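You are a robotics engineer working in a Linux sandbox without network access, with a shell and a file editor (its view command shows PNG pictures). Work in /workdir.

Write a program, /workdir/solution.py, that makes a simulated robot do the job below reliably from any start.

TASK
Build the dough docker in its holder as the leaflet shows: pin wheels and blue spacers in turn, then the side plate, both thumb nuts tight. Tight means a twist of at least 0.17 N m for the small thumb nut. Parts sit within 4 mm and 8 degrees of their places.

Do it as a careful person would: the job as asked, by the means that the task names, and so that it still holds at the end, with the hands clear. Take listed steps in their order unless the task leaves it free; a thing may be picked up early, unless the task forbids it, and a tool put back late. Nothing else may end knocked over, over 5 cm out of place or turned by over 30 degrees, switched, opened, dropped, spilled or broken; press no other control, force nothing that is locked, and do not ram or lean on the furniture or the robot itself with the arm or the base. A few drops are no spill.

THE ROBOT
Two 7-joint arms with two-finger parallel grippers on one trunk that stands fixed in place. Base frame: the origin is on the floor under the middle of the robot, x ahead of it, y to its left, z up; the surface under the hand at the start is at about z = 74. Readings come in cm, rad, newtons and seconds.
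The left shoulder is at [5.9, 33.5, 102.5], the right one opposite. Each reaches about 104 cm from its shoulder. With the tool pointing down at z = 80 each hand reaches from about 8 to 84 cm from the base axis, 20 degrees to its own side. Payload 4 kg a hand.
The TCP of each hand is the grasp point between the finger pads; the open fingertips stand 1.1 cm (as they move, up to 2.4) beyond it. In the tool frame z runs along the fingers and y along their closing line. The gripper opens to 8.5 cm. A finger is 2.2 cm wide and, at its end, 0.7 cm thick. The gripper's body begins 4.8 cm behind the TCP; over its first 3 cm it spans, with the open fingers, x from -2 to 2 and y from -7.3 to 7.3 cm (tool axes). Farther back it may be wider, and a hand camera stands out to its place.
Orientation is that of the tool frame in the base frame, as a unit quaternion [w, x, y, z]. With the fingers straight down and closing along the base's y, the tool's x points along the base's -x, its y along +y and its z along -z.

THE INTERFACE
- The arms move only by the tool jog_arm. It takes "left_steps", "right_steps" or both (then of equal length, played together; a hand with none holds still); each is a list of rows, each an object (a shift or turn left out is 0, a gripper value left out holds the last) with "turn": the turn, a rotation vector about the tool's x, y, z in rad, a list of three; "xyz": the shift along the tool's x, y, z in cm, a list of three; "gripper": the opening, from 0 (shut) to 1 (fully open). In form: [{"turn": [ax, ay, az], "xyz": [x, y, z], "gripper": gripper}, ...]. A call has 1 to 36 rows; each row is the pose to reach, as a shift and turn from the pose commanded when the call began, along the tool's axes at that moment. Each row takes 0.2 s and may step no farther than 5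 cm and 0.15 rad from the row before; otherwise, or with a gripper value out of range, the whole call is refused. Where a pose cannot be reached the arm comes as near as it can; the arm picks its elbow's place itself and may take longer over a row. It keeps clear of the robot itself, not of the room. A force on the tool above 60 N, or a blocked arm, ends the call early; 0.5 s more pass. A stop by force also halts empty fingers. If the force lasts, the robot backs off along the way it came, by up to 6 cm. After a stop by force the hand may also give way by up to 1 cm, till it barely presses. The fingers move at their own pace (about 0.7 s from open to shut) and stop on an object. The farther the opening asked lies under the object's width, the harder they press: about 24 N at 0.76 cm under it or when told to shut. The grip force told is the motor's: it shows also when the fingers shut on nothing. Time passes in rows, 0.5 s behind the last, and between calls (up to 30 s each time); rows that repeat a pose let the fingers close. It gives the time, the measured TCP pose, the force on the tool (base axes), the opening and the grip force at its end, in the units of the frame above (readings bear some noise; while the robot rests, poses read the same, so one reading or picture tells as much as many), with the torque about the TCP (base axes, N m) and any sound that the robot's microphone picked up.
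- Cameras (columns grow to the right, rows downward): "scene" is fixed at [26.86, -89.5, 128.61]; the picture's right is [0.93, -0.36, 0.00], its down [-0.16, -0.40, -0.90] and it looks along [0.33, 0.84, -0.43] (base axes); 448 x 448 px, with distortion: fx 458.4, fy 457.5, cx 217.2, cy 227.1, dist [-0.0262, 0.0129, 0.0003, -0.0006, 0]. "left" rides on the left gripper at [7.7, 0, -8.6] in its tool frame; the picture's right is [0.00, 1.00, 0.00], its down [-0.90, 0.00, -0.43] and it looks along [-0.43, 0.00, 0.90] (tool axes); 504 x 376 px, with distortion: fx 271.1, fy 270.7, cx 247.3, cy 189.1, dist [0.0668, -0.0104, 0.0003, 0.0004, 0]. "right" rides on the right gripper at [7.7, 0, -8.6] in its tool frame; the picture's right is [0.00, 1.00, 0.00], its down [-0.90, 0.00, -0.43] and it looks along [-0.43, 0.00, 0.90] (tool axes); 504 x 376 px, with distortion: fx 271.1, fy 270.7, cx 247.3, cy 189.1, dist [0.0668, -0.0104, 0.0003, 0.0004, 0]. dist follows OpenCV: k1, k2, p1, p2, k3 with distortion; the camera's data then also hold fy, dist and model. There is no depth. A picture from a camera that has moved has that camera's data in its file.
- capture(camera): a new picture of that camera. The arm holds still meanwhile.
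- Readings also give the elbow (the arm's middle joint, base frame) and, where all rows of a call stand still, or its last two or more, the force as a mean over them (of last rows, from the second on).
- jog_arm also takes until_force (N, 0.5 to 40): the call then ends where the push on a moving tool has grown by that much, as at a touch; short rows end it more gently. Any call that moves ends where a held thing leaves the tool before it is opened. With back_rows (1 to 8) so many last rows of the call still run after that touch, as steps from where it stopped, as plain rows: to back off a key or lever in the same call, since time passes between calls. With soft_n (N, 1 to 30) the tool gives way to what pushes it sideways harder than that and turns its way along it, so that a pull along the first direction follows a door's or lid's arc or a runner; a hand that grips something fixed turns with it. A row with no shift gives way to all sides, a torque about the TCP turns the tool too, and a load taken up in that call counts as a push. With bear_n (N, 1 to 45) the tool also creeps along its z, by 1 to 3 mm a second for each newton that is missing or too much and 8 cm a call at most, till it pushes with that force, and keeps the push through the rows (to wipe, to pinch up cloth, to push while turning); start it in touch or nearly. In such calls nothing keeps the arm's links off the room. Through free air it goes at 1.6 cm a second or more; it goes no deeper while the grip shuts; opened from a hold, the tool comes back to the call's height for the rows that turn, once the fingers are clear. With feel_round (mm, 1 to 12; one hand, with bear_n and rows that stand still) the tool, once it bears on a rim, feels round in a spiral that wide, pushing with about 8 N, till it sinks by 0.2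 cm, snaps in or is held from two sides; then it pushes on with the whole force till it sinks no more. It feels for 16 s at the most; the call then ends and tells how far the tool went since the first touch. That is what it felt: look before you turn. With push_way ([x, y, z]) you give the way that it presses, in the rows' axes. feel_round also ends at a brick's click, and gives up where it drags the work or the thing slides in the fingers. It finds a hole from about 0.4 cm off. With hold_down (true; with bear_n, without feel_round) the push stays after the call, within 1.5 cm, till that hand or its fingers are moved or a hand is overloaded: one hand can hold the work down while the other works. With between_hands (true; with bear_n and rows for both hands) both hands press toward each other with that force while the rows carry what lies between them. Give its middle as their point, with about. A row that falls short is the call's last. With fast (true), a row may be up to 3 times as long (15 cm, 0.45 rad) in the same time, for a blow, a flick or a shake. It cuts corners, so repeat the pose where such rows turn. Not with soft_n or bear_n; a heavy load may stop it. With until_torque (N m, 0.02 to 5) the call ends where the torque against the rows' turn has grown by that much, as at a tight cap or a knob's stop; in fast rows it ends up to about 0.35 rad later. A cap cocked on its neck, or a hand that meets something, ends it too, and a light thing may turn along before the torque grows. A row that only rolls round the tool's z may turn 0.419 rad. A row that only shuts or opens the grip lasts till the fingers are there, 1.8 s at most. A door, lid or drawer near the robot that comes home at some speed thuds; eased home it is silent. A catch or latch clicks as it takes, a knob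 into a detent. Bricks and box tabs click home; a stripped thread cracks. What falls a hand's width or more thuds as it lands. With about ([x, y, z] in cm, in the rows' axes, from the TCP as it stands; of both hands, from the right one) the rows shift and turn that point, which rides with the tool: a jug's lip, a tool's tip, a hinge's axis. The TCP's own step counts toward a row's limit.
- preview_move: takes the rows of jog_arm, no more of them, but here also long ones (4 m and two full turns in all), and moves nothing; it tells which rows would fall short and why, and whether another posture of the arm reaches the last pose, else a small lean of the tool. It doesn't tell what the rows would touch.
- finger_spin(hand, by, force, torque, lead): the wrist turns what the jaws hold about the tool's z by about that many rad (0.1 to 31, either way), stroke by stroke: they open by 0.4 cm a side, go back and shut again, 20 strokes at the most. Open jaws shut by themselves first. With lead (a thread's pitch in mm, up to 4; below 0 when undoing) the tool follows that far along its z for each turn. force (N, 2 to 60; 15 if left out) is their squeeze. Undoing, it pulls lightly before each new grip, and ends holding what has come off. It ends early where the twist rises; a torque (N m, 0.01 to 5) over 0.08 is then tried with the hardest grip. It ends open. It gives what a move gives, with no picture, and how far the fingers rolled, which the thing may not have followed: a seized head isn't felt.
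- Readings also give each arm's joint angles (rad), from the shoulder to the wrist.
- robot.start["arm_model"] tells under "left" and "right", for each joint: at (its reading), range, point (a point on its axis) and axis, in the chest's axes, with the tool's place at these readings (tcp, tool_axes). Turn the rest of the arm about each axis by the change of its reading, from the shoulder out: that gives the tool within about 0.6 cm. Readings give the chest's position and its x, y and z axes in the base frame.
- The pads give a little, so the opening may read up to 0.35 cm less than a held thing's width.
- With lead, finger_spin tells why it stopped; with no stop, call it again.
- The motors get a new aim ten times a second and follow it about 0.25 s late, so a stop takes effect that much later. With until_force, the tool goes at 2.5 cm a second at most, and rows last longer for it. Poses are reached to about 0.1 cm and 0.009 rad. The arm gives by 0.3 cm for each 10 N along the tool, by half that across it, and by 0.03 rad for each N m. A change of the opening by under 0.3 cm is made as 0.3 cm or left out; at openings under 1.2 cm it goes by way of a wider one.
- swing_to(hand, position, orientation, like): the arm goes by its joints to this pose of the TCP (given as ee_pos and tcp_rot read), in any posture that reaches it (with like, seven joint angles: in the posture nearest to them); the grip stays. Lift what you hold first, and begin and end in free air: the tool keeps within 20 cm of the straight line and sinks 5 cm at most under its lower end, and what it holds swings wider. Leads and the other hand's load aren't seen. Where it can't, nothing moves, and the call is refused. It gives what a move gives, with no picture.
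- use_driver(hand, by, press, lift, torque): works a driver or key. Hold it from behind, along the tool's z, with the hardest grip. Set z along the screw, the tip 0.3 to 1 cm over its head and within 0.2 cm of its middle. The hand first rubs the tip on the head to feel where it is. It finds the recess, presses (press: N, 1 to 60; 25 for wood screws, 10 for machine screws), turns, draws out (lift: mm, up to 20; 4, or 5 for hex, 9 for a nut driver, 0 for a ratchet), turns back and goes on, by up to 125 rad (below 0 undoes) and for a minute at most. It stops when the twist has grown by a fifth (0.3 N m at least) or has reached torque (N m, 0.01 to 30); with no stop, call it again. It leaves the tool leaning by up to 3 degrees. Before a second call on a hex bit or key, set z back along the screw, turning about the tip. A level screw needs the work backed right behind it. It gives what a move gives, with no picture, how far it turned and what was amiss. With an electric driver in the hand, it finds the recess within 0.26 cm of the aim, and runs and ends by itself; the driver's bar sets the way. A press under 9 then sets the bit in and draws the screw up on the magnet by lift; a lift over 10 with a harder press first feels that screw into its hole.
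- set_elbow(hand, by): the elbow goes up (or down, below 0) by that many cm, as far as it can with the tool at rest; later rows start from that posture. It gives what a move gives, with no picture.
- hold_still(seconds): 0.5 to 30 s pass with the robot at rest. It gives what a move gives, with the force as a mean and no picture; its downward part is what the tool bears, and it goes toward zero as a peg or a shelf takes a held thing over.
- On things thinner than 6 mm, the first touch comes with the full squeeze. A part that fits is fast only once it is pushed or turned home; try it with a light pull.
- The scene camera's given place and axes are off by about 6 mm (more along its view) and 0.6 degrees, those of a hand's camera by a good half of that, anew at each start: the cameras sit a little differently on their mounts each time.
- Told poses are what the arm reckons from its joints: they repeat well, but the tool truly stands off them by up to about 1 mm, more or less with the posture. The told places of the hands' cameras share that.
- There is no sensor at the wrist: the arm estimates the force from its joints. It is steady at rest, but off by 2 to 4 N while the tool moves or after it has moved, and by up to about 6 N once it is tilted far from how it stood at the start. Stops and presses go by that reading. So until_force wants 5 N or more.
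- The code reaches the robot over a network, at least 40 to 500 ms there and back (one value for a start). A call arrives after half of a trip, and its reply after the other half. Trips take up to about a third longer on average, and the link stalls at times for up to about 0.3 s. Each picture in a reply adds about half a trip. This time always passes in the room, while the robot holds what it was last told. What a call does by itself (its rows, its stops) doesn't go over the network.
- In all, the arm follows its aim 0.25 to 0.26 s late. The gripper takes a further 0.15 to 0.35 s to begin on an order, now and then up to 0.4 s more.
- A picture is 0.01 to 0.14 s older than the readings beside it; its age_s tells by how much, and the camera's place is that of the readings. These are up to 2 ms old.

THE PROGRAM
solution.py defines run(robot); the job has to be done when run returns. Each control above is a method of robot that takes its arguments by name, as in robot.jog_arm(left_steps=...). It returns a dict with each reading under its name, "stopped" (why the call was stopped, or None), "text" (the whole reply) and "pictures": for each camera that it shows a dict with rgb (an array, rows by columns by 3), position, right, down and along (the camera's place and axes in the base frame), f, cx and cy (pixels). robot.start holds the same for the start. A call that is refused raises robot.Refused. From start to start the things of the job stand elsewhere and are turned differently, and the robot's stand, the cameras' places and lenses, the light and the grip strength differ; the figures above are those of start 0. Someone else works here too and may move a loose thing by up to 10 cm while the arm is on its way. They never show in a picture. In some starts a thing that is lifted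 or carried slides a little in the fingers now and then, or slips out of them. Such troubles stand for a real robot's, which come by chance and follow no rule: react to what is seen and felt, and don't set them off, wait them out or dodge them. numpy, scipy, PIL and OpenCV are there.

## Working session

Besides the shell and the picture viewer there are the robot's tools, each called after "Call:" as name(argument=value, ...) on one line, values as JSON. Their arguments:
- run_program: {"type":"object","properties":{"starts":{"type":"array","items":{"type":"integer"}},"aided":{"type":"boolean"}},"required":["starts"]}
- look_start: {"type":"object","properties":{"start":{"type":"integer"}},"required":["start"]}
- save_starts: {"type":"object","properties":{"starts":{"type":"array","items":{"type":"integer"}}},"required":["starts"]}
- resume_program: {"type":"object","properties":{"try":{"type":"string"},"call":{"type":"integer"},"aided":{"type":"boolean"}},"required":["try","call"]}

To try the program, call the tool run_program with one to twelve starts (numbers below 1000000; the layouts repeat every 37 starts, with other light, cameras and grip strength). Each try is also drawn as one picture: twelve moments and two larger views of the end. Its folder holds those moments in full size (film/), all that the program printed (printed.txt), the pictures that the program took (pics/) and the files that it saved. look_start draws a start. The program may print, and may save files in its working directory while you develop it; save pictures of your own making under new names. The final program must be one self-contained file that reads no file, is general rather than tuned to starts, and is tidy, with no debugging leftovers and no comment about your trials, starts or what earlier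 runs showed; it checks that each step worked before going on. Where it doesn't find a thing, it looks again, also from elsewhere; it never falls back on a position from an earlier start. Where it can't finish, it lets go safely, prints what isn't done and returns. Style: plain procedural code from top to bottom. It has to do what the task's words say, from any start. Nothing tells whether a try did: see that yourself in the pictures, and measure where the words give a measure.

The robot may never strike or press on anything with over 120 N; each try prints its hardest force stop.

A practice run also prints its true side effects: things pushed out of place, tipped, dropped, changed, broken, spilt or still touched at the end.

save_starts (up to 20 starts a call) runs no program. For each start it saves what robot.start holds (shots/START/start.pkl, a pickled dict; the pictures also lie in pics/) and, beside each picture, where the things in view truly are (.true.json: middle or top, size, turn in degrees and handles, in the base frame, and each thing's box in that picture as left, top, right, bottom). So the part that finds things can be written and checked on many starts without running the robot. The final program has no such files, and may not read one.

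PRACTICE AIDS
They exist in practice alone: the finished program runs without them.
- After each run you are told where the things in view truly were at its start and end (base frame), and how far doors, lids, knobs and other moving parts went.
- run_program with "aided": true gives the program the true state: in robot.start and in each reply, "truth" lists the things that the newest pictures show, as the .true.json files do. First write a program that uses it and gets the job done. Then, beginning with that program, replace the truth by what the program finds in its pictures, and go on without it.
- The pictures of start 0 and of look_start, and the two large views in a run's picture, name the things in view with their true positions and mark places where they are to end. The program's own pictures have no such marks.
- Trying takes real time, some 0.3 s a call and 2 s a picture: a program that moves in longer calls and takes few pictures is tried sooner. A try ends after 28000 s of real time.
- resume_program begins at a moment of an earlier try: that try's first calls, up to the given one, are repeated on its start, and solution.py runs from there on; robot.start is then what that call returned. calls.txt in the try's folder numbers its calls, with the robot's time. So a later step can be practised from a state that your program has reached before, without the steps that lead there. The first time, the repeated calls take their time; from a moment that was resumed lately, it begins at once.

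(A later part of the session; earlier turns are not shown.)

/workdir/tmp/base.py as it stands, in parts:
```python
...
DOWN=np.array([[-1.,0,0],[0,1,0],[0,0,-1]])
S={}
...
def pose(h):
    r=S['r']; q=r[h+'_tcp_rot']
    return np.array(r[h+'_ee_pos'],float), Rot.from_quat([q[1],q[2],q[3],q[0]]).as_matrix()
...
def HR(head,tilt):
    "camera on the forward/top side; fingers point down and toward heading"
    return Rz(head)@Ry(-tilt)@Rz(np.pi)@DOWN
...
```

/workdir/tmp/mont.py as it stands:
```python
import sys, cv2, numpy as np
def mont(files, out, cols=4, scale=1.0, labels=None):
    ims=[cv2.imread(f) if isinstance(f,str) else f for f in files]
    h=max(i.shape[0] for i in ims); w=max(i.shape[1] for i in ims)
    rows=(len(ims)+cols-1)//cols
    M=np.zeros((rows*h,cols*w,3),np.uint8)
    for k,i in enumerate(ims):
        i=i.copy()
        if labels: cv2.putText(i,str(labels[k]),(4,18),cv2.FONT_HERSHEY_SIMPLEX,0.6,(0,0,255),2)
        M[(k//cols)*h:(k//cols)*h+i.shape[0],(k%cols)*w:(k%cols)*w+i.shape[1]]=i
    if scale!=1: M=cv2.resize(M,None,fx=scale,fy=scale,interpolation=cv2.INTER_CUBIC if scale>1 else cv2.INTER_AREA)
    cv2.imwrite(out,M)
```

```bash
cd /workdir; grep -v "^left\|^right\|^chest" runs/005_start0/printed.txt | cut -c1-200 | sed -n '1,3p;24,42p'; python3 -c "
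import sys,glob,pickle; sys.path.insert(0,'tmp')
from mont import *
fs=sorted(glob.glob('runs/005_start0/snap*_s.pkl'))
ims=[pickle.load(open(f,'rb'))['p']['rgb'][:,:,::-1] for f in fs]
mont(ims[:4],'tmp/a.png',4,1)
"
```

```text
8.0 None [49.82, 24.19, 100.82] [0.0, 0.554, 0.832, 0.001] F [-0.5, 0.8, 0.5] M [-0.11, -0.22, 0.27] w 6.84 0.0 [-0.422, 1.236, -2.054, 1.511, 1.225, 2.046, 3.061] []
9.4 None [49.78, 24.11, 100.41] [0.005, 0.558, 0.83, 0.002] F [0.8, -0.6, -0.5] M [0.28, -0.03, 0.18] w 6.84 0.1 [-0.422, 1.251, -2.066, 1.531, 1.241, 2.049, 3.054] []
10.4 None [49.77, 24.08, 100.0] [0.004, 0.561, 0.827, 0.002] F [-0.1, -0.1, -0.2] M [0.2, -0.12, 0.23] w 6.84 0.0 [-0.422, 1.258, -2.063, 1.539, 1.243, 2.044, 3.06] []
   T docker frame [59.5, 4.3, 83.2] -90.0 0 [75.8, 90.7]
63.0 None [53.64, 6.3, 93.77] [0.003, 0.593, 0.805, -0.003] F [2.5, 0.3, 0.3] M [-0.1, 0.37, 0.14] w 6.84 0.0 [0.023, 1.412, -2.025, 1.278, 1.541, 2.04, 3.065] []
63.9 None [53.55, 6.77, 93.9] [0.007, 0.593, 0.805, -0.002] F [1.5, 0.7, -1.3] M [0.01, -0.08, 0.04] w 6.84 0.1 [0.009, 1.41, -2.028, 1.3, 1.536, 2.039, 3.058] []
65.7 None [55.55, -15.94, 93.16] [-0.002, 0.708, 0.706, 0.002] F [0.5, 2.1, -0.4] M [-0.31, -0.15, -0.03] w 3.6 0.1 [0.187, 0.616, -0.236, 1.393, 0.143, 1.147, 1.127] []
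67.5 None [55.59, -16.05, 83.21] [0.0, 0.705, 0.709, 0.0] F [-0.4, -0.6, -0.7] M [0.09, -0.06, -0.01] w 3.6 0.0 [0.199, 0.742, -0.216, 1.518, 0.185, 0.902, 1.101] []
69.5 None [55.51, -16.03, 79.19] [0.002, 0.708, 0.707, -0.001] F [-0.9, -0.4, -0.3] M [0.03, -0.12, -0.02] w 3.6 0.0 [0.213, 0.803, -0.199, 1.552, 0.204, 0.806, 1.075] []
70.7 None [55.52, -16.02, 79.21] [0.002, 0.708, 0.707, 0.0] F [-0.8, -0.3, -0.3] M [0.02, -0.1, -0.03] w 3.6 0.1 [0.213, 0.803, -0.199, 1.552, 0.204, 0.806, 1.075] []
71.9 None [55.61, -15.96, 79.09] [-0.004, 0.708, 0.706, 0.002] F [0.4, -0.2, 0.0] M [0.01, -0.06, 0.0] w 3.6 0.1 [0.199, 0.808, -0.208, 1.546, 0.195, 0.808, 1.087] []
73.1 None [55.55, -16.01, 79.28] [0.002, 0.708, 0.707, 0.0] F [-0.7, 0.5, -1.0] M [-0.25, -0.04, -0.08] w 3.6 0.1 [0.211, 0.801, -0.199, 1.55, 0.204, 0.808, 1.077] []
74.9 None [55.55, -16.0, 79.26] [0.003, 0.705, 0.71, 0.0] F [-0.4, 0.7, -1.1] M [-0.26, 0.0, -0.17] w 1.13 0.2 [0.209, 0.803, -0.201, 1.55, 0.206, 0.808, 1.084] []
76.9 None [55.59, -16.0, 83.16] [-0.002, 0.708, 0.706, -0.002] F [1.5, -0.8, 1.0] M [0.06, 0.25, -0.21] w 1.13 0.1 [0.197, 0.747, -0.22, 1.511, 0.187, 0.909, 1.094] []
79.3 None [55.45, -15.94, 99.18] [-0.001, 0.707, 0.707, 0.001] F [1.3, -1.3, -0.8] M [0.16, 0.2, -0.14] w 1.13 0.1 [0.182, 0.567, -0.26, 1.279, 0.143, 1.312, 1.131] []
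81.1 None [59.56, -4.06, 95.34] [0.001, 0.707, 0.707, 0.0] F [0.4, -0.1, -0.8] M [-0.13, 0.06, -0.16] w 1.13 0.0 [0.394, 0.808, -0.241, 0.956, 0.18, 1.395, 0.976] []
82.3 None [59.51, -3.97, 95.48] [0.002, 0.707, 0.707, 0.001] F [-0.8, 1.6, -0.7] M [-0.33, -0.09, -0.1] w 1.13 0.1 [0.396, 0.805, -0.241, 0.956, 0.18, 1.395, 0.974] []
83.5 None [59.47, -4.06, 95.47] [-0.002, 0.707, 0.707, -0.001] F [0.7, 1.8, -1.1] M [-0.49, 0.28, -0.06] w 1.13 0.0 [0.391, 0.808, -0.244, 0.951, 0.175, 1.403, 0.979] []
84.7 None [59.5, -3.97, 95.34] [0.002, 0.707, 0.707, 0.001] F [1.3, 0.5, -0.9] M [-0.1, 0.13, -0.09] w 1.13 0.1 [0.396, 0.806, -0.241, 0.958, 0.18, 1.393, 0.974] []
85.9 None [59.55, -3.98, 95.45] [-0.002, 0.707, 0.707, -0.001] F [-0.7, 1.7, 0.1] M [-0.27, -0.11, -0.09] w 1.13 0.0 [0.393, 0.812, -0.244, 0.946, 0.175, 1.405, 0.979] []
87.0 None [59.46, -4.07, 95.49] [0.002, 0.707, 0.707, 0.001] F [-1.0, 1.6, 0.9] M [-0.17, -0.08, -0.07] w 1.13 0.0 [0.394, 0.803, -0.243, 0.962, 0.18, 1.393, 0.976] []
89.3 None [59.49, -3.94, 94.2] [-0.002, 0.707, 0.707, -0.001] F [-0.4, -0.1, -1.4] M [-0.03, -0.08, 0.01] w 1.13 0.0 [0.391, 0.819, -0.244, 0.974, 0.176, 1.37, 0.976] []
```

View /workdir/tmp/a.png

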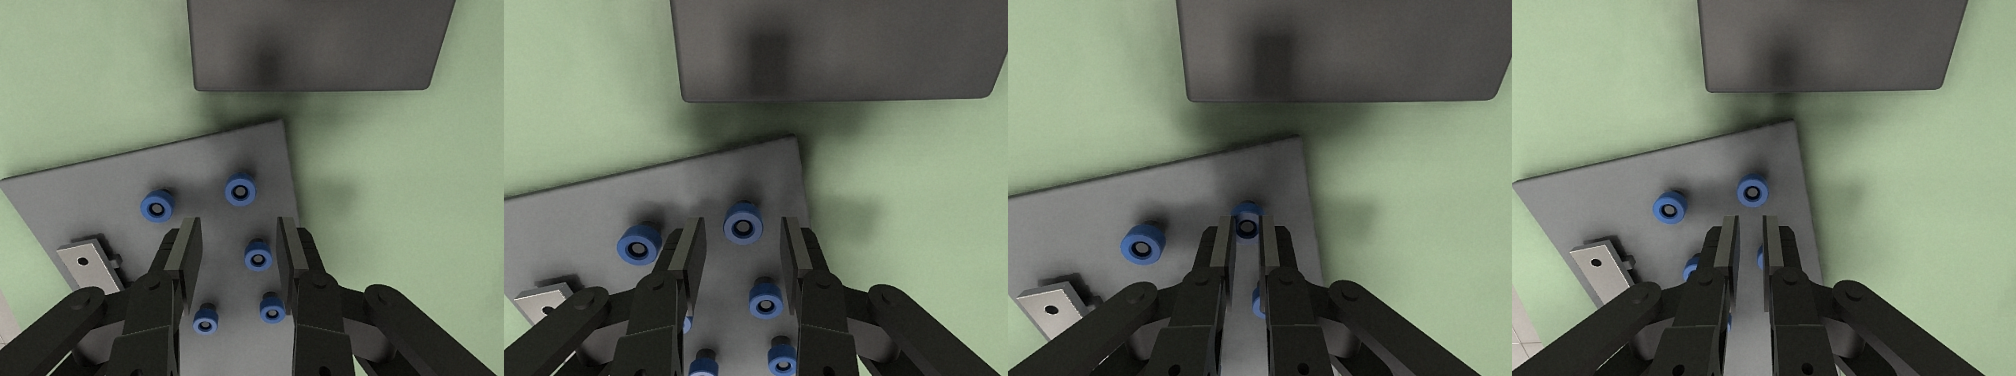

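```bash
cd /workdir; cat tmp/base.py > solution.py; cat >> solution.py <<'EOF'
np.set_printoptions(precision=3,suppress=True,linewidth=200)
C={}
def go(robot,h,p,R,step=4,hold=1,n=None,**kw):
    p0,R0=C[h]
    d=R0.T@(np.array(p,float)-p0); rv=Rot.from_matrix(R0.T@R).as_rotvec()
    n=n or max(1,int(np.ceil(max(np.linalg.norm(d)/step,np.linalg.norm(rv)/.13))))
    rows=[{'xyz':list(d*k/n),'turn':list(rv*k/n)} for k in range(1,n+1)]
    rows+=[rows[-1]]*hold
    S['r']=r=robot.jog_arm(**{h+'_steps':rows},**kw)
    C[h]=(np.array(p,float),R)
    rep(h)
def rep(h):
    r=S['r']; p,R=C[h]; p1,R1=pose(h)
    print(r['time'],p,'e',(p1-p)*10,Rot.from_matrix(R1@R.T).as_rotvec()*1000,r[h+'_joint angles'],r['stopped'] or '')
def run(robot):
    S['r']=robot.start
    h='right'
    C[h]=(pose(h)[0],DOWN)
    R=HR(np.pi/2,0)
    P=np.array([59.5,-16,95.])
    go(robot,h,P,R)
    S['r']=robot.hold_still(seconds=2); rep(h)
    print('tiny x')
    for k in range(1,9): go(robot,h,P+[0.03*k,0,0],R)
    for k in range(7,-1,-2): go(robot,h,P+[0.03*k,0,0],R)
    print('from above')
    for dx in (0,0,0.05,0.1,0):
        go(robot,h,P+[dx,0,2],R); go(robot,h,P+[dx,0,0],R,step=0.5)
    print('descend')
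    for k in range(1,9): go(robot,h,P+[0,0,-0.5*k],R,step=0.25)
    print('tiny y')
    P=P+[0,0,-4]
    for k in range(1,7): go(robot,h,P+[0,0.03*k,0],R)
    print('tilted')
    R=HR(0.5,0.5)
    P=np.array([70,-22,95.])
    go(robot,h,P,R)
    for dx in (0,0,0.05,0.1):
        go(robot,h,P+[dx,0,2],R); go(robot,h,P+[dx,0,0],R,step=0.5,hold=4)
    for k in range(1,7): go(robot,h,P+[0.1,0,-0.5*k],R,step=0.25)
EOF
```

```text
(no output)
```

Call:
run_program(starts=[0])

```text
start 0: the program ran to its end; ended at 80 s after 53 calls; force stops 0; side effects: none; picture: runs/006_start0/film.png
truly, at the start (base frame, cm): pin wheel middle [52.5, 43.7, 76.3], turned -79.0 degrees; spacer ring middle [55.6, -16.0, 76.2], turned -77.0 degrees; pin wheel middle [54.2, 34.4, 76.3], turned -72.0 degrees; spacer ring middle [56.8, -21.3, 76.2], turned -77.0 degrees; pin wheel middle [56.0, 25.1, 76.3], turned -65.0 degrees; spacer ring middle [58.1, -26.7, 76.2], turned -77.0 degrees; pin wheel middle [61.3, 45.4, 76.3], turned -58.0 degrees; spacer ring middle [50.2, -17.2, 76.2], turned -77.0 degrees; pin wheel middle [63.1, 36.1, 76.3], turned -51.0 degrees; spacer ring middle [51.5, -22.6, 76.2], turned -77.0 degrees; pin wheel middle [64.8, 26.8, 76.3], turned -44.0 degrees; spacer ring middle [52.7, -27.9, 76.2], turned -77.0 degrees; side plate middle [45.1, -24.0, 76.1], turned -77.0 degrees; small thumb nut middle [51.8, -39.9, 75.7], turned 9.0 degrees; small thumb nut middle [73.8, -43.5, 74.7], turned -22.0 degrees; docker frame middle [59.5, 4.3, 83.2], turned -90.0 degrees
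truly, at the end (base frame, cm): pin wheel middle [52.5, 43.7, 76.3], turned -79.0 degrees; spacer ring middle [55.6, -16.0, 76.2], turned -77.0 degrees; pin wheel middle [54.2, 34.4, 76.3], turned -72.0 degrees; spacer ring middle [56.8, -21.3, 76.2], turned -77.0 degrees; pin wheel middle [56.0, 25.1, 76.3], turned -65.0 degrees; spacer ring middle [58.1, -26.7, 76.2], turned -77.0 degrees; pin wheel middle [61.3, 45.4, 76.3], turned -58.0 degrees; spacer ring middle [50.2, -17.2, 76.2], turned -77.0 degrees; pin wheel middle [63.1, 36.1, 76.3], turned -51.0 degrees; spacer ring middle [51.5, -22.6, 76.2], turned -77.0 degrees; pin wheel middle [64.8, 26.8, 76.3], turned -44.0 degrees; spacer ring middle [52.7, -27.9, 76.2], turned -77.0 degrees; side plate middle [45.1, -24.0, 76.1], turned -77.0 degrees; small thumb nut middle [51.8, -39.9, 75.7], turned 9.0 degrees; small thumb nut middle [73.8, -43.5, 74.7], turned -22.0 degrees; dough docker leaflet middle [87.6, -6.9, 87.3], turned -86.0 degrees
  -15.97  91.  ] e [ 0.4 -0.3  0.2] [-0.    -5.658  0.   ] [0.199, 0.716, -0.201, 1.272, 0.145, 1.161, 1.161] 
49.1 [ 59.5  -15.94  91.  ] e [ 0.4 -0.6  0.2] [-0.    -5.658  0.   ] [0.199, 0.717, -0.201, 1.272, 0.145, 1.161, 1.161] 
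50.3 [ 59.5  -15.91  91.  ] e [-0.4  0.3  0.3] [-0.    -5.658  0.   ] [0.201, 0.716, -0.201, 1.274, 0.145, 1.161, 1.159] 
51.5 [ 59.5  -15.88  91.  ] e [-0.3  0.   0.4] [-0.    -5.658  0.   ] [0.201, 0.716, -0.201, 1.274, 0.145, 1.161, 1.159] 
52.7 [ 59.5  -15.85  91.  ] e [-0.3 -0.3  0.4] [-0.    -5.658  0.   ] [0.201, 0.716, -0.201, 1.274, 0.145, 1.161, 1.159] 
53.9 [ 59.5  -15.82  91.  ] e [-0.3 -0.6  0.4] [-0.    -5.658  0.   ] [0.201, 0.716, -0.201, 1.274, 0.145, 1.161, 1.159] 
tilted
56.9 [ 70. -22.  95.] e [ 0.4 -0.4  0. ] [ 1.021 -2.207 -3.573] [0.014, 0.599, -0.096, 1.478, -0.248, 0.616, 0.585] 
58.1 [ 70. -22.  97.] e [-0.4 -0.3  0. ] [ 0.541 -2.329 -1.695] [0.019, 0.576, -0.089, 1.45, -0.239, 0.668, 0.571] 
60.5 [ 70. -22.  95.] e [-0.3 -0.5 -0.2] [ 2.418 -1.849 -1.216] [0.03, 0.597, -0.072, 1.48, -0.271, 0.62, 0.606] 
61.7 [ 70. -22.  97.] e [ 0.1 -0.3  0.3] [ 2.418 -1.849 -1.216] [0.035, 0.574, -0.063, 1.449, -0.262, 0.672, 0.586] 
64.1 [ 70. -22.  95.] e [ 0.  -0.3  0.5] [ 0.541 -2.329 -1.695] [0.028, 0.597, -0.075, 1.48, -0.269, 0.62, 0.602] 
65.2 [ 70.05 -22.    97.  ] e [ 0.2  0.3 -0.2] [ 2.418 -1.849 -1.216] [0.035, 0.576, -0.065, 1.445, -0.26, 0.674, 0.585] 
67.6 [ 70.05 -22.    95.  ] e [-0.4 -0.2  0.1] [ 2.418 -1.849 -1.216] [0.026, 0.597, -0.077, 1.48, -0.265, 0.62, 0.6] 
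68.8 [ 70.1 -22.   97. ] e [-0.1  0.3  0.2] [ 2.418 -1.849 -1.216] [0.033, 0.576, -0.068, 1.445, -0.257, 0.674, 0.583] 
71.2 [ 70.1 -22.   95. ] e [ 0.2 -0.1  0. ] [ 2.418 -1.849 -1.216] [0.026, 0.6, -0.079, 1.477, -0.264, 0.62, 0.599] 
72.6 [ 70.1 -22.   94.5] e [0.2 0.  0.1] [ 2.418 -1.849 -1.216] [0.024, 0.606, -0.08, 1.482, -0.265, 0.607, 0.602] 
74.0 [ 70.1 -22.   94. ] e [ 0.4  0.1 -0.5] [ 2.418 -1.849 -1.216] [0.023, 0.613, -0.084, 1.489, -0.267, 0.593, 0.606] 
75.4 [ 70.1 -22.   93.5] e [-0.3 -0.1 -0.3] [ 0.541 -0.33  -3.452] [0.021, 0.618, -0.087, 1.497, -0.269, 0.581, 0.611] 
76.8 [ 70.1 -22.   93. ] e [ 0.  -0.1 -0.2] [ 1.021 -2.207 -3.573] [0.019, 0.625, -0.091, 1.504, -0.271, 0.569, 0.614] 
78.2 [ 70.1 -22.   92.5] e [ 0.2 -0.3 -0.2] [ 0.541 -2.329 -1.695] [0.016, 0.632, -0.093, 1.51, -0.271, 0.555, 0.618] 
79.6 [ 70.1 -22.   92. ] e [ 0.2 -0.1 -0.6] [ 0.541 -2.329 -1.695] [0.014, 0.639, -0.096, 1.517, -0.272, 0.543, 0.621]
```

```bash
cd /workdir; cat $(ls -d runs/* | tail -1)/printed.txt | cut -c1-170
```

```text
3.5 [ 59.5 -16.   95. ] e [0.1 0.  0.4] [-0.    -2.829 -2.829] [0.206, 0.681, -0.194, 1.206, 0.129, 1.264, 1.173] 
6.3 [ 59.5 -16.   95. ] e [-0.1  0.   0.4] [-0.    -5.658  0.   ] [0.204, 0.679, -0.194, 1.206, 0.129, 1.264, 1.175] 
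tiny x
7.5 [ 59.53 -16.    95.  ] e [-0.4  0.   0.4] [-0.    -5.658  0.   ] [0.204, 0.679, -0.194, 1.206, 0.129, 1.264, 1.175] 
8.7 [ 59.56 -16.    95.  ] e [ 0.  -0.4  0.4] [-0.    -2.829 -2.829] [0.204, 0.681, -0.194, 1.203, 0.129, 1.265, 1.176] 
9.9 [ 59.59 -16.    95.  ] e [-0.3 -0.4  0.5] [-0.    -5.658  0.   ] [0.204, 0.681, -0.194, 1.203, 0.129, 1.265, 1.176] 
11.1 [ 59.62 -16.    95.  ] e [-0.6 -0.4  0.4] [-0.    -5.658  0.   ] [0.204, 0.681, -0.194, 1.203, 0.129, 1.265, 1.176] 
12.3 [ 59.65 -16.    95.  ] e [-0.9 -0.4  0.5] [-0.    -5.658  0.   ] [0.204, 0.681, -0.194, 1.203, 0.129, 1.265, 1.176] 
13.5 [ 59.68 -16.    95.  ] e [ 0.  -0.9  0.3] [-0.    -2.829 -2.829] [0.202, 0.682, -0.194, 1.199, 0.129, 1.267, 1.176] 
14.7 [ 59.71 -16.    95.  ] e [-0.3 -0.9  0.5] [-0.    -5.658  0.   ] [0.202, 0.682, -0.194, 1.199, 0.129, 1.267, 1.176] 
15.9 [ 59.74 -16.    95.  ] e [-0.5  0.2  0.4] [-0.    -2.829  0.   ] [0.204, 0.684, -0.194, 1.197, 0.129, 1.267, 1.176] 
17.1 [ 59.71 -16.    95.  ] e [-0.2  0.1  0.5] [-0.    -5.658  0.   ] [0.204, 0.684, -0.194, 1.197, 0.129, 1.267, 1.176] 
18.2 [ 59.65 -16.    95.  ] e [0.4 0.1 0.5] [-0.    -5.658  0.   ] [0.204, 0.684, -0.194, 1.197, 0.129, 1.267, 1.176] 
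19.4 [ 59.59 -16.    95.  ] e [-0.3 -0.5  0.5] [-0.    -5.658  0.   ] [0.204, 0.681, -0.194, 1.203, 0.129, 1.265, 1.176] 
20.6 [ 59.53 -16.    95.  ] e [-0.2  0.   0.2] [-0.    -5.658  0.   ] [0.204, 0.679, -0.195, 1.206, 0.129, 1.262, 1.175] 
from above
21.8 [ 59.5 -16.   97. ] e [-0.4  0.   0.2] [-0.    -5.658  0.   ] [0.204, 0.663, -0.197, 1.169, 0.126, 1.314, 1.178] 
23.6 [ 59.5 -16.   95. ] e [ 0.  -0.3 -0.4] [-0.    -2.829  0.   ] [0.204, 0.681, -0.197, 1.208, 0.131, 1.262, 1.173] 
24.8 [ 59.5 -16.   97. ] e [0. 0. 0.] [-0.    -5.658  0.   ] [0.204, 0.665, -0.199, 1.168, 0.127, 1.314, 1.176] 
26.6 [ 59.5 -16.   95. ] e [-0.3 -0.1 -0.5] [-0.    -2.829  0.   ] [0.202, 0.681, -0.199, 1.208, 0.133, 1.262, 1.173] 
27.8 [ 59.55 -16.    97.  ] e [-0.5  0.1  0.2] [-0.    -5.658  0.   ] [0.202, 0.665, -0.201, 1.168, 0.129, 1.316, 1.176] 
29.6 [ 59.55 -16.    95.  ] e [ 0.1 -0.5  0. ] [-0.    -2.829  0.   ] [0.201, 0.682, -0.201, 1.204, 0.133, 1.265, 1.173] 
30.7 [ 59.6 -16.   97. ] e [ 0.1 -0.1  0.5] [-0.    -5.658  0.   ] [0.202, 0.667, -0.202, 1.162, 0.131, 1.319, 1.176] 
32.5 [ 59.6 -16.   95. ] e [ 0.  -0.1  0. ] [-0.    -2.829  0.   ] [0.201, 0.682, -0.202, 1.203, 0.134, 1.265, 1.171] 
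33.7 [ 59.5 -16.   97. ] e [-0.3 -0.4  0.5] [-0.    -5.658  0.   ] [0.201, 0.663, -0.204, 1.169, 0.131, 1.316, 1.175] 
35.6 [ 59.5 -16.   95. ] e [-0.5 -0.2  0.3] [-0.    -2.829  0.   ] [0.199, 0.679, -0.204, 1.208, 0.136, 1.264, 1.171] 
descend
37.0 [ 59.5 -16.   94.5] e [-0.1 -0.2 -0.4] [-0.    -2.829  0.   ] [0.199, 0.684, -0.204, 1.216, 0.136, 1.25, 1.169] 
38.3 [ 59.5 -16.   94. ] e [-0.1 -0.1 -0.1] [-0.    -2.829  0.   ] [0.199, 0.689, -0.204, 1.225, 0.138, 1.237, 1.168] 
39.7 [ 59.5 -16.   93.5] e [ 0.1 -0.1  0.1] [-0.    -2.829  0.   ] [0.199, 0.693, -0.202, 1.234, 0.138, 1.225, 1.168] 
41.1 [ 59.5 -16.   93. ] e [-0.2 -0.2 -0.4] [-0.    -2.829  0.   ] [0.199, 0.698, -0.202, 1.243, 0.14, 1.211, 1.166] 
42.5 [ 59.5 -16.   92.5] e [0.2 0.  0.1] [-0.    -2.829  0.   ] [0.199, 0.702, -0.202, 1.25, 0.141, 1.199, 1.164] 
43.9 [ 59.5 -16.   92. ] e [0.2 0.  0.3] [-0.    -5.658  0.   ] [0.199, 0.707, -0.202, 1.258, 0.143, 1.187, 1.164] 
45.3 [ 59.5 -16.   91.5] e [0.5 0.1 0.4] [-0.    -2.829  0.   ] [0.199, 0.712, -0.202, 1.265, 0.143, 1.175, 1.162] 
46.7 [ 59.5 -16.   91. ] e [0.3 0.  0. ] [-0.    -2.829  0.   ] [0.199, 0.717, -0.201, 1.274, 0.145, 1.161, 1.161] 
tiny y
47.9 [ 59.5  -15.97  91.  ] e [ 0.4 -0.3  0.2] [-0.    -5.658  0.   ] [0.199, 0.716, -0.201, 1.272, 0.145, 1.161, 1.161] 
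49.1 [ 59.5  -15.94  91.  ] e [ 0.4 -0.6  0.2] [-0.    -5.658  0.   ] [0.199, 0.717, -0.201, 1.272, 0.145, 1.161, 1.161] 
50.3 [ 59.5  -15.91  91.  ] e [-0.4  0.3  0.3] [-0.    -5.658  0.   ] [0.201, 0.716, -0.201, 1.274, 0.145, 1.161, 1.159] 
51.5 [ 59.5  -15.88  91.  ] e [-0.3  0.   0.4] [-0.    -5.658  0.   ] [0.201, 0.716, -0.201, 1.274, 0.145, 1.161, 1.159] 
52.7 [ 59.5  -15.85  91.  ] e [-0.3 -0.3  0.4] [-0.    -5.658  0.   ] [0.201, 0.716, -0.201, 1.274, 0.145, 1.161, 1.159] 
53.9 [ 59.5  -15.82  91.  ] e [-0.3 -0.6  0.4] [-0.    -5.658  0.   ] [0.201, 0.716, -0.201, 1.274, 0.145, 1.161, 1.159] 
tilted
56.9 [ 70. -22.  95.] e [ 0.4 -0.4  0. ] [ 1.021 -2.207 -3.573] [0.014, 0.599, -0.096, 1.478, -0.248, 0.616, 0.585] 
58.1 [ 70. -22.  97.] e [-0.4 -0.3  0. ] [ 0.541 -2.329 -1.695] [0.019, 0.576, -0.089, 1.45, -0.239, 0.668, 0.571] 
60.5 [ 70. -22.  95.] e [-0.3 -0.5 -0.2] [ 2.418 -1.849 -1.216] [0.03, 0.597, -0.072, 1.48, -0.271, 0.62, 0.606] 
61.7 [ 70. -22.  97.] e [ 0.1 -0.3  0.3] [ 2.418 -1.849 -1.216] [0.035, 0.574, -0.063, 1.449, -0.262, 0.672, 0.586] 
64.1 [ 70. -22.  95.] e [ 0.  -0.3  0.5] [ 0.541 -2.329 -1.695] [0.028, 0.597, -0.075, 1.48, -0.269, 0.62, 0.602] 
65.2 [ 70.05 -22.    97.  ] e [ 0.2  0.3 -0.2] [ 2.418 -1.849 -1.216] [0.035, 0.576, -0.065, 1.445, -0.26, 0.674, 0.585] 
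67.6 [ 70.05 -22.    95.  ] e [-0.4 -0.2  0.1] [ 2.418 -1.849 -1.216] [0.026, 0.597, -0.077, 1.48, -0.265, 0.62, 0.6] 
68.8 [ 70.1 -22.   97. ] e [-0.1  0.3  0.2] [ 2.418 -1.849 -1.216] [0.033, 0.576, -0.068, 1.445, -0.257, 0.674, 0.583] 
71.2 [ 70.1 -22.   95. ] e [ 0.2 -0.1  0. ] [ 2.418 -1.849 -1.216] [0.026, 0.6, -0.079, 1.477, -0.264, 0.62, 0.599] 
72.6 [ 70.1 -22.   94.5] e [0.2 0.  0.1] [ 2.418 -1.849 -1.216] [0.024, 0.606, -0.08, 1.482, -0.265, 0.607, 0.602] 
74.0 [ 70.1 -22.   94. ] e [ 0.4  0.1 -0.5] [ 2.418 -1.849 -1.216] [0.023, 0.613, -0.084, 1.489, -0.267, 0.593, 0.606] 
75.4 [ 70.1 -22.   93.5] e [-0.3 -0.1 -0.3] [ 0.541 -0.33  -3.452] [0.021, 0.618, -0.087, 1.497, -0.269, 0.581, 0.611] 
76.8 [ 70.1 -22.   93. ] e [ 0.  -0.1 -0.2] [ 1.021 -2.207 -3.573] [0.019, 0.625, -0.091, 1.504, -0.271, 0.569, 0.614] 
78.2 [ 70.1 -22.   92.5] e [ 0.2 -0.3 -0.2] [ 0.541 -2.329 -1.695] [0.016, 0.632, -0.093, 1.51, -0.271, 0.555, 0.618] 
79.6 [ 70.1 -22.   92. ] e [ 0.2 -0.1 -0.6] [ 0.541 -2.329 -1.695] [0.014, 0.639, -0.096, 1.517, -0.272, 0.543, 0.621] 
```

```bash
cd /workdir; cat > tmp/base2.py <<'EOF'
import numpy as np, cv2, pickle
from scipy.spatial.transform import Rotation as Rot
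np.set_printoptions(precision=2,suppress=True,linewidth=200)
FRONT=np.diag([1.,-1,-1]); Z=np.array([0,0,1.])
S={}; C={}
def rot(v): return Rot.from_rotvec(v).as_matrix()
def orient(a):
    "a = yaw, lean x, lean y"
    return rot([a[2],-a[1],0])@rot([0,0,a[0]])@FRONT
def att(yaw,tilt=0,head=None):
    head=yaw if head is None else head
    return np.array([yaw,tilt*np.cos(head),tilt*np.sin(head)])
def pose(h):
    r=S['r']; q=r[h+'_tcp_rot']
    return np.array(r[h+'_ee_pos'],float), Rot.from_quat([q[1],q[2],q[3],q[0]]).as_matrix()
def tipz(w): return np.sqrt(5.75**2-(w/2-.57)**2)-3.3
def show(h,tag=''):
    r=S['r']; p,R=pose(h)
    print(tag,r['time'],p,'e',(p-C[h][0])*10,'F',r[h+'_contact_force'],'M',r[h+'_moment'],'w',r[h+'_width'],r[h+'_finger_force'],np.array(r[h+'_joint angles']),r['stopped'] or '',[(k,v) for k,v in r.items() if not k.startswith(('left','right','chest','text','time','truth','pictures','stopped'))] or '')
def sync(h):
    p,R=pose(h); z=R[:,2]; t=np.arccos(np.clip(-z[2],-1,1)); hd=np.arctan2(z[1],z[0])
    a=att(0,t,hd); M=orient(a).T@R; y=-np.arctan2(M[1,0],M[0,0]); a[0]=y+2*np.pi*round((C[h][1][0]-y)/2/np.pi)
    C[h]=(p,a)
def go(robot,h,p,a=None,step=4,hold=1,grip=None,**kw):
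    p0,a0=C[h]; p=np.array(p,float); a=a0 if a is None else np.array(a,float)
    n=max(1,int(np.ceil(max(np.linalg.norm(p-p0)/step,np.linalg.norm(a-a0)/.125))))
    if n>34:
        go(robot,h,(p+p0)/2,(a+a0)/2,step,0,grip,**kw); return go(robot,h,p,a,step,hold,grip,**kw)
    R0=orient(a0)
    rows=[{'xyz':list(R0.T@(p-p0)*k/n),'turn':list(Rot.from_matrix(R0.T@orient(a0+(a-a0)*k/n)).as_rotvec())} for k in range(1,n+1)]
    if grip is not None:
        for r in rows: r['gripper']=grip
    S['r']=r=robot.jog_arm(**{h+'_steps':rows+[rows[-1]]*hold},**kw)
    C[h]=(p,a); show(h)
    if r['stopped'] or 'bear_n' in kw or 'soft_n' in kw: sync(h)
    return r
def grip(robot,h,w):
    S['r']=robot.jog_arm(**{h+'_steps':[{'gripper':w/8.52}]}); show(h,'grip'); return S['r']
def home(robot,h,p):
    s=1 if h=='left' else -1
    R=orient(att(0)); q=Rot.from_matrix(R).as_quat()
    S['r']=robot.swing_to(hand=h,position=list(p),orientation=[q[3],q[0],q[1],q[2]],like=[0,.4,0,1.4,0,1.3,0])
    C[h]=(np.array(p,float),att(0)); show(h,'home')
N=[0]
def shot(robot,h,tag=''):
    last=dict(S['r'])
    r=robot.capture(camera=h)
    N[0]+=1
    last.pop('pictures',None)
    pickle.dump({'r':last,'p':r['pictures'][h],'h':h,'truth':r.get('truth')},open(f'snap{N[0]:03d}_{tag}.pkl','wb'))
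    return r['pictures'][h]
def truth(robot,names,A):
    r=robot.capture(camera='scene')
    for t in r['truth']:
        if t['name'] in names and np.hypot(*(t['centre']-A)[:2])<9: print('   T',t['name'],t['centre'],t['yaw'],t['tilt'],t['foot_top_z'])
def extra(r):
    print('   ',[l for l in r['text'].split('\n') if not l.startswith(('left_','right_','chest','time'))])
EOF
cat tmp/base2.py > solution.py; cat >> solution.py <<'EOF'
def run(robot):
    S['r']=robot.start
    A=np.array([59.5,-4.0,0])
    home(robot,'right',[48,-30,104]); home(robot,'left',[48,30,104])
    Ws=[(56.0,25.1,-65),(54.2,34.4,-72),(52.5,43.7,-79),(61.3,45.4,-58),(63.1,36.1,-51),(64.8,26.8,-44)]
    Ss=[(55.55,-16.0),(56.8,-21.35),(58.07,-26.7),(50.18,-17.27),(51.46,-22.62),(52.72,-27.98)]
    for k in range(6):
      for h in ('left','right'):
        print('-----',k,h)
        if h=='left':
            W=np.array([*Ws[k][:2],76.35]); a=att(np.radians(Ws[k][2]+15+30)); w=5.3; d=0.9; a2=att(-np.pi/2); op=6.6
        else:
            W=np.array([*Ss[k],76.25]); a=att(np.radians(13)); w=2; d=0.7; a2=att(np.pi/2); op=3.3
        off=-Z*(tipz(w)-d)
        go(robot,h,W-off+12*Z,a,grip=op/8.52)
        go(robot,h,W-off+3*Z)
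        go(robot,h,W-off,step=1.5)
        if k==0: shot(robot,h,'pre')
        grip(robot,h,w-1.0)
        if k==0: shot(robot,h,'grip')
        go(robot,h,W-off+3*Z,step=1.5)
        if k==0: shot(robot,h,'lift')
        go(robot,h,W-off+19*Z)
        go(robot,h,A+94.5*Z-off,a2)
        go(robot,h,A+91.7*Z-off,step=1.5)
        shot(robot,h,'over')
        r=go(robot,h,A+max(85.7,77.4+2*k+(h=='right'))*Z-off,step=0.4,until_force=8)
        shot(robot,h,'down')
        r=grip(robot,h,op); extra(r)
        truth(robot,['pin wheel','spacer ring','docker frame'],A)
        go(robot,h,A+97*Z)
        go(robot,h,[52,28 if h=='left' else -28,98],att(0))
EOF
```

```text
(no output)
```

Call:
run_program(starts=[0], aided=true)

```text
start 0: the program ran to its end; ended at 333 s after 188 calls; force stops 0; side effects: none; picture: runs/007_start0/film.png
truly, at the start (base frame, cm): pin wheel middle [52.5, 43.7, 76.3], turned -79.0 degrees; spacer ring middle [55.6, -16.0, 76.2], turned -77.0 degrees; pin wheel middle [54.2, 34.4, 76.3], turned -72.0 degrees; spacer ring middle [56.8, -21.3, 76.2], turned -77.0 degrees; pin wheel middle [56.0, 25.1, 76.3], turned -65.0 degrees; spacer ring middle [58.1, -26.7, 76.2], turned -77.0 degrees; pin wheel middle [61.3, 45.4, 76.3], turned -58.0 degrees; spacer ring middle [50.2, -17.2, 76.2], turned -77.0 degrees; pin wheel middle [63.1, 36.1, 76.3], turned -51.0 degrees; spacer ring middle [51.5, -22.6, 76.2], turned -77.0 degrees; pin wheel middle [64.8, 26.8, 76.3], turned -44.0 degrees; spacer ring middle [52.7, -27.9, 76.2], turned -77.0 degrees; side plate middle [45.1, -24.0, 76.1], turned -77.0 degrees; small thumb nut middle [51.8, -39.9, 75.7], turned 9.0 degrees; small thumb nut middle [73.8, -43.5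, 74.7], turned -22.0 degrees; docker frame middle [59.5, 4.3, 83.2], turned -90.0 degrees
truly, at the end (base frame, cm): pin wheel middle [59.5, -4.0, 81.2], turned -135.0 degrees; pin wheel middle [59.5, -4.0, 79.2], turned -135.0 degrees; pin wheel middle [59.5, -4.0, 77.2], turned -135.0 degrees; pin wheel middle [59.5, -4.0, 83.2], turned -135.0 degrees; spacer ring middle [59.5, -4.0, 84.2], turned -1.0 degrees; pin wheel middle [59.5, -4.0, 85.2], turned -136.0 degrees; pin wheel middle [59.5, -4.0, 87.1], turned -136.0 degrees; side plate middle [45.1, -24.0, 76.1], turned -77.0 degrees; small thumb nut middle [51.8, -39.9, 75.7], turned 9.0 degrees; small thumb nut middle [73.8, -43.5, 74.7], turned -22.0 degrees; parts board middle [52.2, -28.0, 75.2], turned -77.0 degrees; parts board middle [58.6, 35.2, 75.2], turned -79.0 degrees; docker frame middle [59.5, 4.2, 83.2], turned -90.0 degrees; docker holder middle [59.5, 2.0, 78.5], turned -90.0 degrees; dough docker leaflet middle [87.6, -6.9, 87.3], turned -86.0 degrees
65 0.1 [ 0.06  0.42 -0.06  1.53  0.03  1.19 -0.13]  
----- 5 right
 310.4 [ 52.69 -27.97  89.95] e [-0.3   0.1  -0.34] F [0.2, 0.3, 0.8] M [0.14, -0.02, -0.23] w 3.29 0.0 [-0.05  0.55 -0.23  1.64  0.15  0.97 -0.01]  
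 311.9 [ 52.71 -27.99  80.95] e [-0.1  -0.1  -0.34] F [0.3, -0.4, 0.9] M [0.15, 0.13, -0.08] w 3.29 0.1 [-0.02  0.69 -0.2   1.74  0.18  0.74 -0.04]  
 313.3 [ 52.71 -27.97  77.96] e [-0.1   0.1  -0.24] F [0.7, 1.1, -0.3] M [-0.05, 0.09, 0.01] w 3.29 0.0 [-0.01  0.74 -0.18  1.76  0.2   0.67 -0.05]  
grip 314.7 [ 52.73 -27.98  77.98] e [ 0.1   0.   -0.04] F [0.7, 1.1, -0.3] M [-0.06, 0.11, 0.01] w 2.04 21.7 [-0.01  0.74 -0.18  1.76  0.2   0.67 -0.05]  
 316.1 [ 52.73 -28.    81.02] e [ 0.1  -0.2   0.36] F [-0.6, -0.1, -0.3] M [-0.02, -0.13, -0.27] w 2.04 21.5 [-0.02  0.68 -0.19  1.74  0.18  0.74 -0.04]  
 317.9 [ 52.7  -27.97  97.  ] e [-0.2   0.1   0.16] F [0.9, -0.2, 0.6] M [0.07, 0.11, -0.1] w 2.04 21.9 [-0.05  0.46 -0.23  1.52  0.11  1.17  0.02]  
 321.0 [59.46 -4.02 96.2 ] e [-0.4  -0.2  -0.34] F [0.6, 0.1, 0.4] M [-0.12, 0.07, -0.17] w 2.04 21.8 [ 0.29  0.84 -0.53  0.93  0.39  1.45  0.86]  
 322.4 [59.54 -4.01 93.41] e [ 0.4  -0.1  -0.24] F [-0.8, -0.6, -0.1] M [0.05, -0.04, -0.05] w 2.04 21.4 [ 0.28  0.86 -0.52  0.99  0.4   1.38  0.85]  
 325.7 [59.49 -3.99 90.1 ] e [-0.1   0.1  -0.34] F [0.2, 2.1, 0.5] M [-0.36, -0.08, -0.13] w 2.04 21.6 [ 0.28  0.89 -0.51  1.04  0.41  1.3   0.83]  
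grip 327.9 [59.49 -3.98 90.13] e [-0.1   0.2  -0.04] F [0.1, 2.1, 0.4] M [-0.36, -0.08, -0.13] w 3.31 0.1 [ 0.28  0.89 -0.51  1.04  0.41  1.3   0.83]  
    ["right joints allow a turn about the tool's z of: [4.363, -2.443]"]
   T pin wheel [59.5, -4.0, 81.2] -135.0 0 [80.6, 81.7]
   T pin wheel [59.5, -4.0, 79.2] -135.0 0 [78.7, 79.8]
   T pin wheel [59.5, -4.0, 77.2] -135.0 0 [76.7, 77.8]
   T pin wheel [59.5, -4.0, 83.2] -135.0 0 [82.6, 83.7]
   T spacer ring [59.5, -4.0, 84.2] -1.0 0 [83.7, 84.6]
   T pin wheel [59.5, -4.0, 85.2] -136.0 0 [84.6, 85.7]
   T spacer ring [59.5, -4.0, 86.1] -1.0 0 [85.7, 86.6]
   T pin wheel [59.5, -4.0, 87.1] -136.0 0 [86.6, 87.7]
   T spacer ring [59.5, -4.1, 88.1] -3.0 0 [87.7, 88.6]
   T docker frame [59.5, 4.2, 83.2] -90.0 0 [75.8, 90.7]
 329.7 [59.51 -3.96 97.06] e [0.1 0.4 0.6] F [0.4, -0.6, 1.0] M [0.01, 0.21, -0.22] w 3.31 0.0 [ 0.29  0.84 -0.52  0.91  0.38  1.48  0.87]  
 333.3 [ 51.95 -27.97  98.04] e [-0.5  0.3  0.4] F [-0.9, 1.7, 0.2] M [-0.32, 0.02, -0.29] w 3.31 0.0 [-0.04  0.44 -0.21  1.53  0.1   1.19 -0.19]
```

```bash
cd /workdir; cat $(ls -d runs/* | tail -1)/printed.txt | cut -c1-250 | head -42
```

```text
home 8.6 [ 48.   -30.02 104.  ] e [ 0.  -0.2  0. ] F [0.0, 0.1, -0.4] M [-0.13, 0.12, -0.1] w 8.52 0.0 [-0.02  0.29 -0.11  1.54  0.03  1.31 -0.1 ]  
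home 17.4 [ 48.03  29.97 104.  ] e [ 0.3 -0.3  0. ] F [0.7, -0.7, 0.8] M [0.39, 0.03, 0.23] w 8.52 0.0 [-0.04  0.29 -0.14  1.54  0.04  1.32 -0.11]  
----- 0 left
 19.4 [56.   25.09 89.52] e [ 0.   -0.1   0.09] F [0.2, 0.8, -0.2] M [-0.03, -0.02, 0.26] w 6.65 0.0 [ 0.03  0.62 -0.2   1.52  0.13  1.02  0.08]  
 21.0 [55.95 25.06 80.49] e [-0.5  -0.4  -0.21] F [-0.3, -0.4, 0.2] M [0.17, -0.02, 0.12] w 6.65 0.0 [ 0.05  0.75 -0.17  1.61  0.16  0.8   0.07]  
 22.4 [56.03 25.1  77.5 ] e [ 0.3   0.   -0.11] F [0.2, -1.2, 0.5] M [0.36, -0.01, 0.22] w 6.65 0.1 [ 0.05  0.8  -0.16  1.62  0.17  0.73  0.06]  
grip 24.6 [56.04 25.1  77.52] e [0.4  0.   0.09] F [0.3, -1.1, 0.4] M [0.34, 0.0, 0.24] w 5.23 19.4 [ 0.05  0.8  -0.16  1.62  0.17  0.73  0.06]  
 26.4 [55.98 25.07 80.49] e [-0.2  -0.3  -0.21] F [2.2, 0.5, 1.4] M [-0.1, 0.1, 0.08] w 5.23 20.1 [ 0.05  0.75 -0.17  1.61  0.16  0.8   0.07]  
 28.6 [55.97 25.12 96.52] e [-0.3   0.2   0.09] F [1.4, 0.6, -0.6] M [0.04, 0.09, 0.04] w 5.23 19.3 [ 0.03  0.54 -0.2   1.4   0.11  1.21  0.11]  
 31.7 [59.47 -3.98 95.62] e [-0.3   0.2  -0.41] F [1.8, 0.7, -0.3] M [0.13, 0.17, 0.05] w 5.23 19.5 [ 0.48  0.96 -0.42  0.67  0.34  1.55  0.83]  
 33.0 [59.46 -3.99 92.82] e [-0.4   0.1  -0.41] F [0.5, -0.8, -0.1] M [0.2, 0.02, 0.24] w 5.23 19.7 [ 0.47  0.97 -0.42  0.75  0.34  1.48  0.82]  
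 37.5 [59.52 -3.97 86.86] e [ 0.2   0.3  -0.01] F [0.5, 0.4, -0.7] M [-0.09, -0.04, 0.22] w 5.23 19.8 [ 0.46  1.01 -0.41  0.86  0.35  1.33  0.8 ]  
grip 39.5 [59.53 -3.98 86.91] e [0.3  0.2  0.49] F [0.5, 0.6, -0.6] M [-0.1, -0.05, 0.22] w 6.67 0.1 [ 0.46  1.01 -0.41  0.86  0.35  1.33  0.8 ]  
    ["left joints allow a turn about the tool's z of: [2.443, -4.189]"]
   T pin wheel [59.5, -4.0, 77.3] -135.0 0 [76.7, 77.8]
   T docker frame [59.5, 4.2, 83.2] -90.0 0 [75.8, 90.7]
 41.6 [59.52 -4.02 97.06] e [ 0.2 -0.2  0.6] F [0.8, -0.5, 0.4] M [0.24, 0.16, 0.18] w 6.65 0.0 [ 0.49  0.95 -0.41  0.63  0.33  1.59  0.84]  
 45.2 [51.95 28.06 98.09] e [-0.5  0.6  0.9] F [1.2, -0.5, -1.2] M [0.16, 0.09, 0.09] w 6.65 0.0 [ 0.02  0.42 -0.13  1.54  0.05  1.18 -0.15]  
----- 0 right
 47.4 [ 55.57 -15.93  89.94] e [ 0.2   0.7  -0.44] F [-1.0, -0.2, -0.4] M [-0.16, -0.21, -0.09] w 3.31 0.1 [ 0.21  0.65 -0.2   1.44  0.14  1.07 -0.21]  
 49.0 [ 55.56 -16.03  80.92] e [ 0.1  -0.3  -0.64] F [1.4, -0.5, 0.3] M [-0.04, 0.13, -0.02] w 3.31 0.1 [ 0.22  0.77 -0.17  1.54  0.16  0.84 -0.23]  
 50.4 [ 55.58 -16.    77.99] e [0.3  0.   0.06] F [-1.9, -0.5, 0.5] M [-0.05, -0.33, -0.14] w 3.31 0.0 [ 0.23  0.82 -0.16  1.55  0.17  0.78 -0.24]  
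grip 52.3 [ 55.58 -16.    77.99] e [0.3  0.   0.06] F [-1.9, -0.6, 0.5] M [-0.05, -0.33, -0.15] w 1.99 21.0 [ 0.23  0.82 -0.16  1.55  0.17  0.78 -0.24]  
 54.1 [ 55.58 -16.04  81.01] e [ 0.3  -0.4   0.26] F [-0.2, 0.4, -1.3] M [-0.12, -0.04, -0.24] w 1.99 21.1 [ 0.22  0.77 -0.17  1.54  0.16  0.84 -0.23]  
 56.4 [ 55.6  -15.99  97.07] e [0.5  0.1  0.86] F [1.3, 0.3, -1.6] M [-0.03, 0.07, -0.21] w 1.99 21.3 [ 0.21  0.58 -0.2   1.32  0.11  1.25 -0.19]  
 59.6 [59.52 -4.06 96.2 ] e [ 0.2  -0.6  -0.34] F [0.1, -2.0, 0.3] M [0.28, -0.07, -0.19] w 1.97 19.8 [ 0.3   0.83 -0.47  0.93  0.34  1.44  0.89]  
 61.0 [59.5  -4.02 93.41] e [ 0.   -0.2  -0.24] F [-0.4, 0.5, 1.4] M [-0.19, -0.06, 0.0] w 1.97 20.1 [ 0.3   0.85 -0.47  0.99  0.35  1.37  0.87]  
 65.4 [59.48 -4.04 87.38] e [-0.2  -0.4  -0.54] F [0.7, 0.6, 0.3] M [-0.06, 0.04, -0.05] w 1.97 20.3 [ 0.29  0.9  -0.45  1.09  0.37  1.22  0.85]  
grip 67.4 [59.49 -4.04 87.42] e [-0.1  -0.4  -0.14] F [0.7, 0.4, 0.3] M [-0.06, 0.04, -0.05] w 3.24 0.1 [ 0.29  0.9  -0.45  1.09  0.37  1.22  0.85]  
    ["right joints allow a turn about the tool's z of: [4.538, -2.443]"]
   T spacer ring [59.5, -4.1, 78.3] 20.0 0 [77.8, 78.7]
   T pin wheel [59.5, -4.0, 77.3] -135.0 0 [76.7, 77.8]
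   T docker frame [59.5, 4.2, 83.2] -90.0 0 [75.8, 90.7]
 69.4 [59.48 -4.   97.06] e [-0.2  0.   0.6] F [-0.2, -1.4, 0.3] M [0.19, -0.01, -0.19] w 3.24 0.0 [ 0.31  0.83 -0.46  0.91  0.34  1.46  0.89]  
 73.0 [ 51.96 -28.02  98.02] e [-0.4 -0.2  0.2] F [0.4, 0.5, -0.6] M [-0.21, 0.3, -0.13] w 3.24 0.0 [ 0.    0.43 -0.14  1.54  0.06  1.18 -0.16]  
----- 1 left
 74.8 [54.21 34.4  89.48] e [ 0.1   0.   -0.31] F [1.4, 1.1, 0.3] M [-0.06, 0.16, 0.08] w 6.65 0.0 [-0.17  0.57 -0.21  1.6   0.13  0.98  0.39]  
 76.4 [54.15 34.41 80.52] e [-0.5   0.1   0.09] F [1.4, -0.5, -0.3] M [0.21, 0.19, 0.24] w 6.65 0.0 [-0.15  0.71 -0.18  1.7   0.17  0.75  0.36]  
 77.8 [54.21 34.42 77.48] e [ 0.1   0.2  -0.31] F [1.5, 0.9, 0.8] M [-0.14, -0.09, 0.27] w 6.65 0.0 [-0.14  0.77 -0.16  1.71  0.18  0.68  0.35]  
grip 79.1 [54.22 34.42 77.5 ] e [ 0.2   0.2  -0.11] F [1.5, 0.8, 0.7] M [-0.13, -0.09, 0.27] w 5.23 20.8 [-0.14  0.77 -0.16  1.71  0.18  0.68  0.35]  
 80.5 [54.2  34.38 80.56] e [ 0.   -0.2   0.49] F [0.5, 0.5, 0.2] M [0.02, -0.04, -0.05] w 5.23 21.1 [-0.14  0.71 -0.18  1.7   0.17  0.75  0.36]  
 82.3 [54.22 34.45 96.56] e [0.2  0.5  0.49] F [0.1, 0.2, -1.8] M [0.13, -0.06, 0.13] w 5.23 21.2 [-0.17  0.49 -0.22  1.49  0.11  1.18  0.41]  
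```

```bash
cd /workdir; python3 -c "
import sys,glob,pickle; sys.path.insert(0,'tmp')
from mont import *
fs=sorted(glob.glob('runs/007_start0/snap*.pkl'))
ims=[pickle.load(open(f,'rb'))['p']['rgb'][:,:,::-1] for f in fs]
mont([ims[i] for i in (0,1,2,3,6,8,26,28)],'tmp/a.png',4,1)
"; cat tmp/base2.py > solution.py; cat >> solution.py <<'EOF'
def run(robot):
    S['r']=robot.start
    h='right'
    C[h]=(np.array([52,-28,98.]),att(0))
    A=np.array([59.5,-4.02,0]); B=np.array([59.5,1.18,0])
    for p in ([54,-1.4,96],):
        go(robot,h,p,att(0,0.5)); shot(robot,h,'stack')
    go(robot,h,[48,-24,97],att(0))
    W=np.array([45.1,-24.0,76.1]); a=att(np.radians(103)); w=2.6
    off=-Z*(tipz(w)-0.55)
    go(robot,h,W-off+12*Z,a,grip=4/8.52); shot(robot,h,'pl')
    go(robot,h,W-off+3*Z); shot(robot,h,'pl')
    go(robot,h,W-off,step=1.5); shot(robot,h,'pl')
    grip(robot,h,w-1); shot(robot,h,'pl')
    go(robot,h,W-off+3*Z,step=1.5); shot(robot,h,'pl')
    go(robot,h,W-off+19*Z)
    M=(A+B)/2
    go(robot,h,M+94.5*Z-off,att(np.pi/2)); shot(robot,h,'pl')
    go(robot,h,M+91.5*Z-off,step=1.5); shot(robot,h,'pl')
    r=go(robot,h,M+89.0*Z-off,step=0.3,until_force=6); shot(robot,h,'pl')
    extra(r)
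    truth(robot,['side plate','docker frame'],A)
    r=grip(robot,h,4); extra(r)
    truth(robot,['side plate','docker frame'],A)
    go(robot,h,M+96*Z); shot(robot,h,'pl')
    for W,T in ((np.array([51.8,-39.9,76.0]),A),(np.array([73.8,-43.5,75.0]),B)):
        w=2.5; off=-Z*(tipz(w)-0.6)
        go(robot,h,W*[1,1,0]+96*Z,att(0),grip=4/8.52)
        go(robot,h,W-off+3*Z); shot(robot,h,'nut')
        go(robot,h,W-off,step=1.5)
        grip(robot,h,w-1); shot(robot,h,'nut')
        go(robot,h,W-off+3*Z,step=1.5)
        go(robot,h,W*[1,1,0]+96*Z)
        go(robot,h,T+94.5*Z-off,att(0)); shot(robot,h,'nut')
        go(robot,h,T+92.3*Z-off,step=1.5); shot(robot,h,'nut')
        r=go(robot,h,T+90.3*Z-off,step=0.2,until_force=6); extra(r)
        truth(robot,['small thumb nut','side plate','docker frame'],A)
        for k in range(8):
            S['r']=r=robot.finger_spin(hand=h,by=12,force=15,torque=0.22,lead=1.0); show(h); extra(r); sync(h)
            truth(robot,['small thumb nut','side plate','docker frame'],A)
            if r['stopped'] or 'tight' in r['text']: break
        shot(robot,h,'nut')
        go(robot,h,T+96*Z)
    go(robot,h,[52,-28,98],att(0))
EOF
```

```text
(no output)
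```

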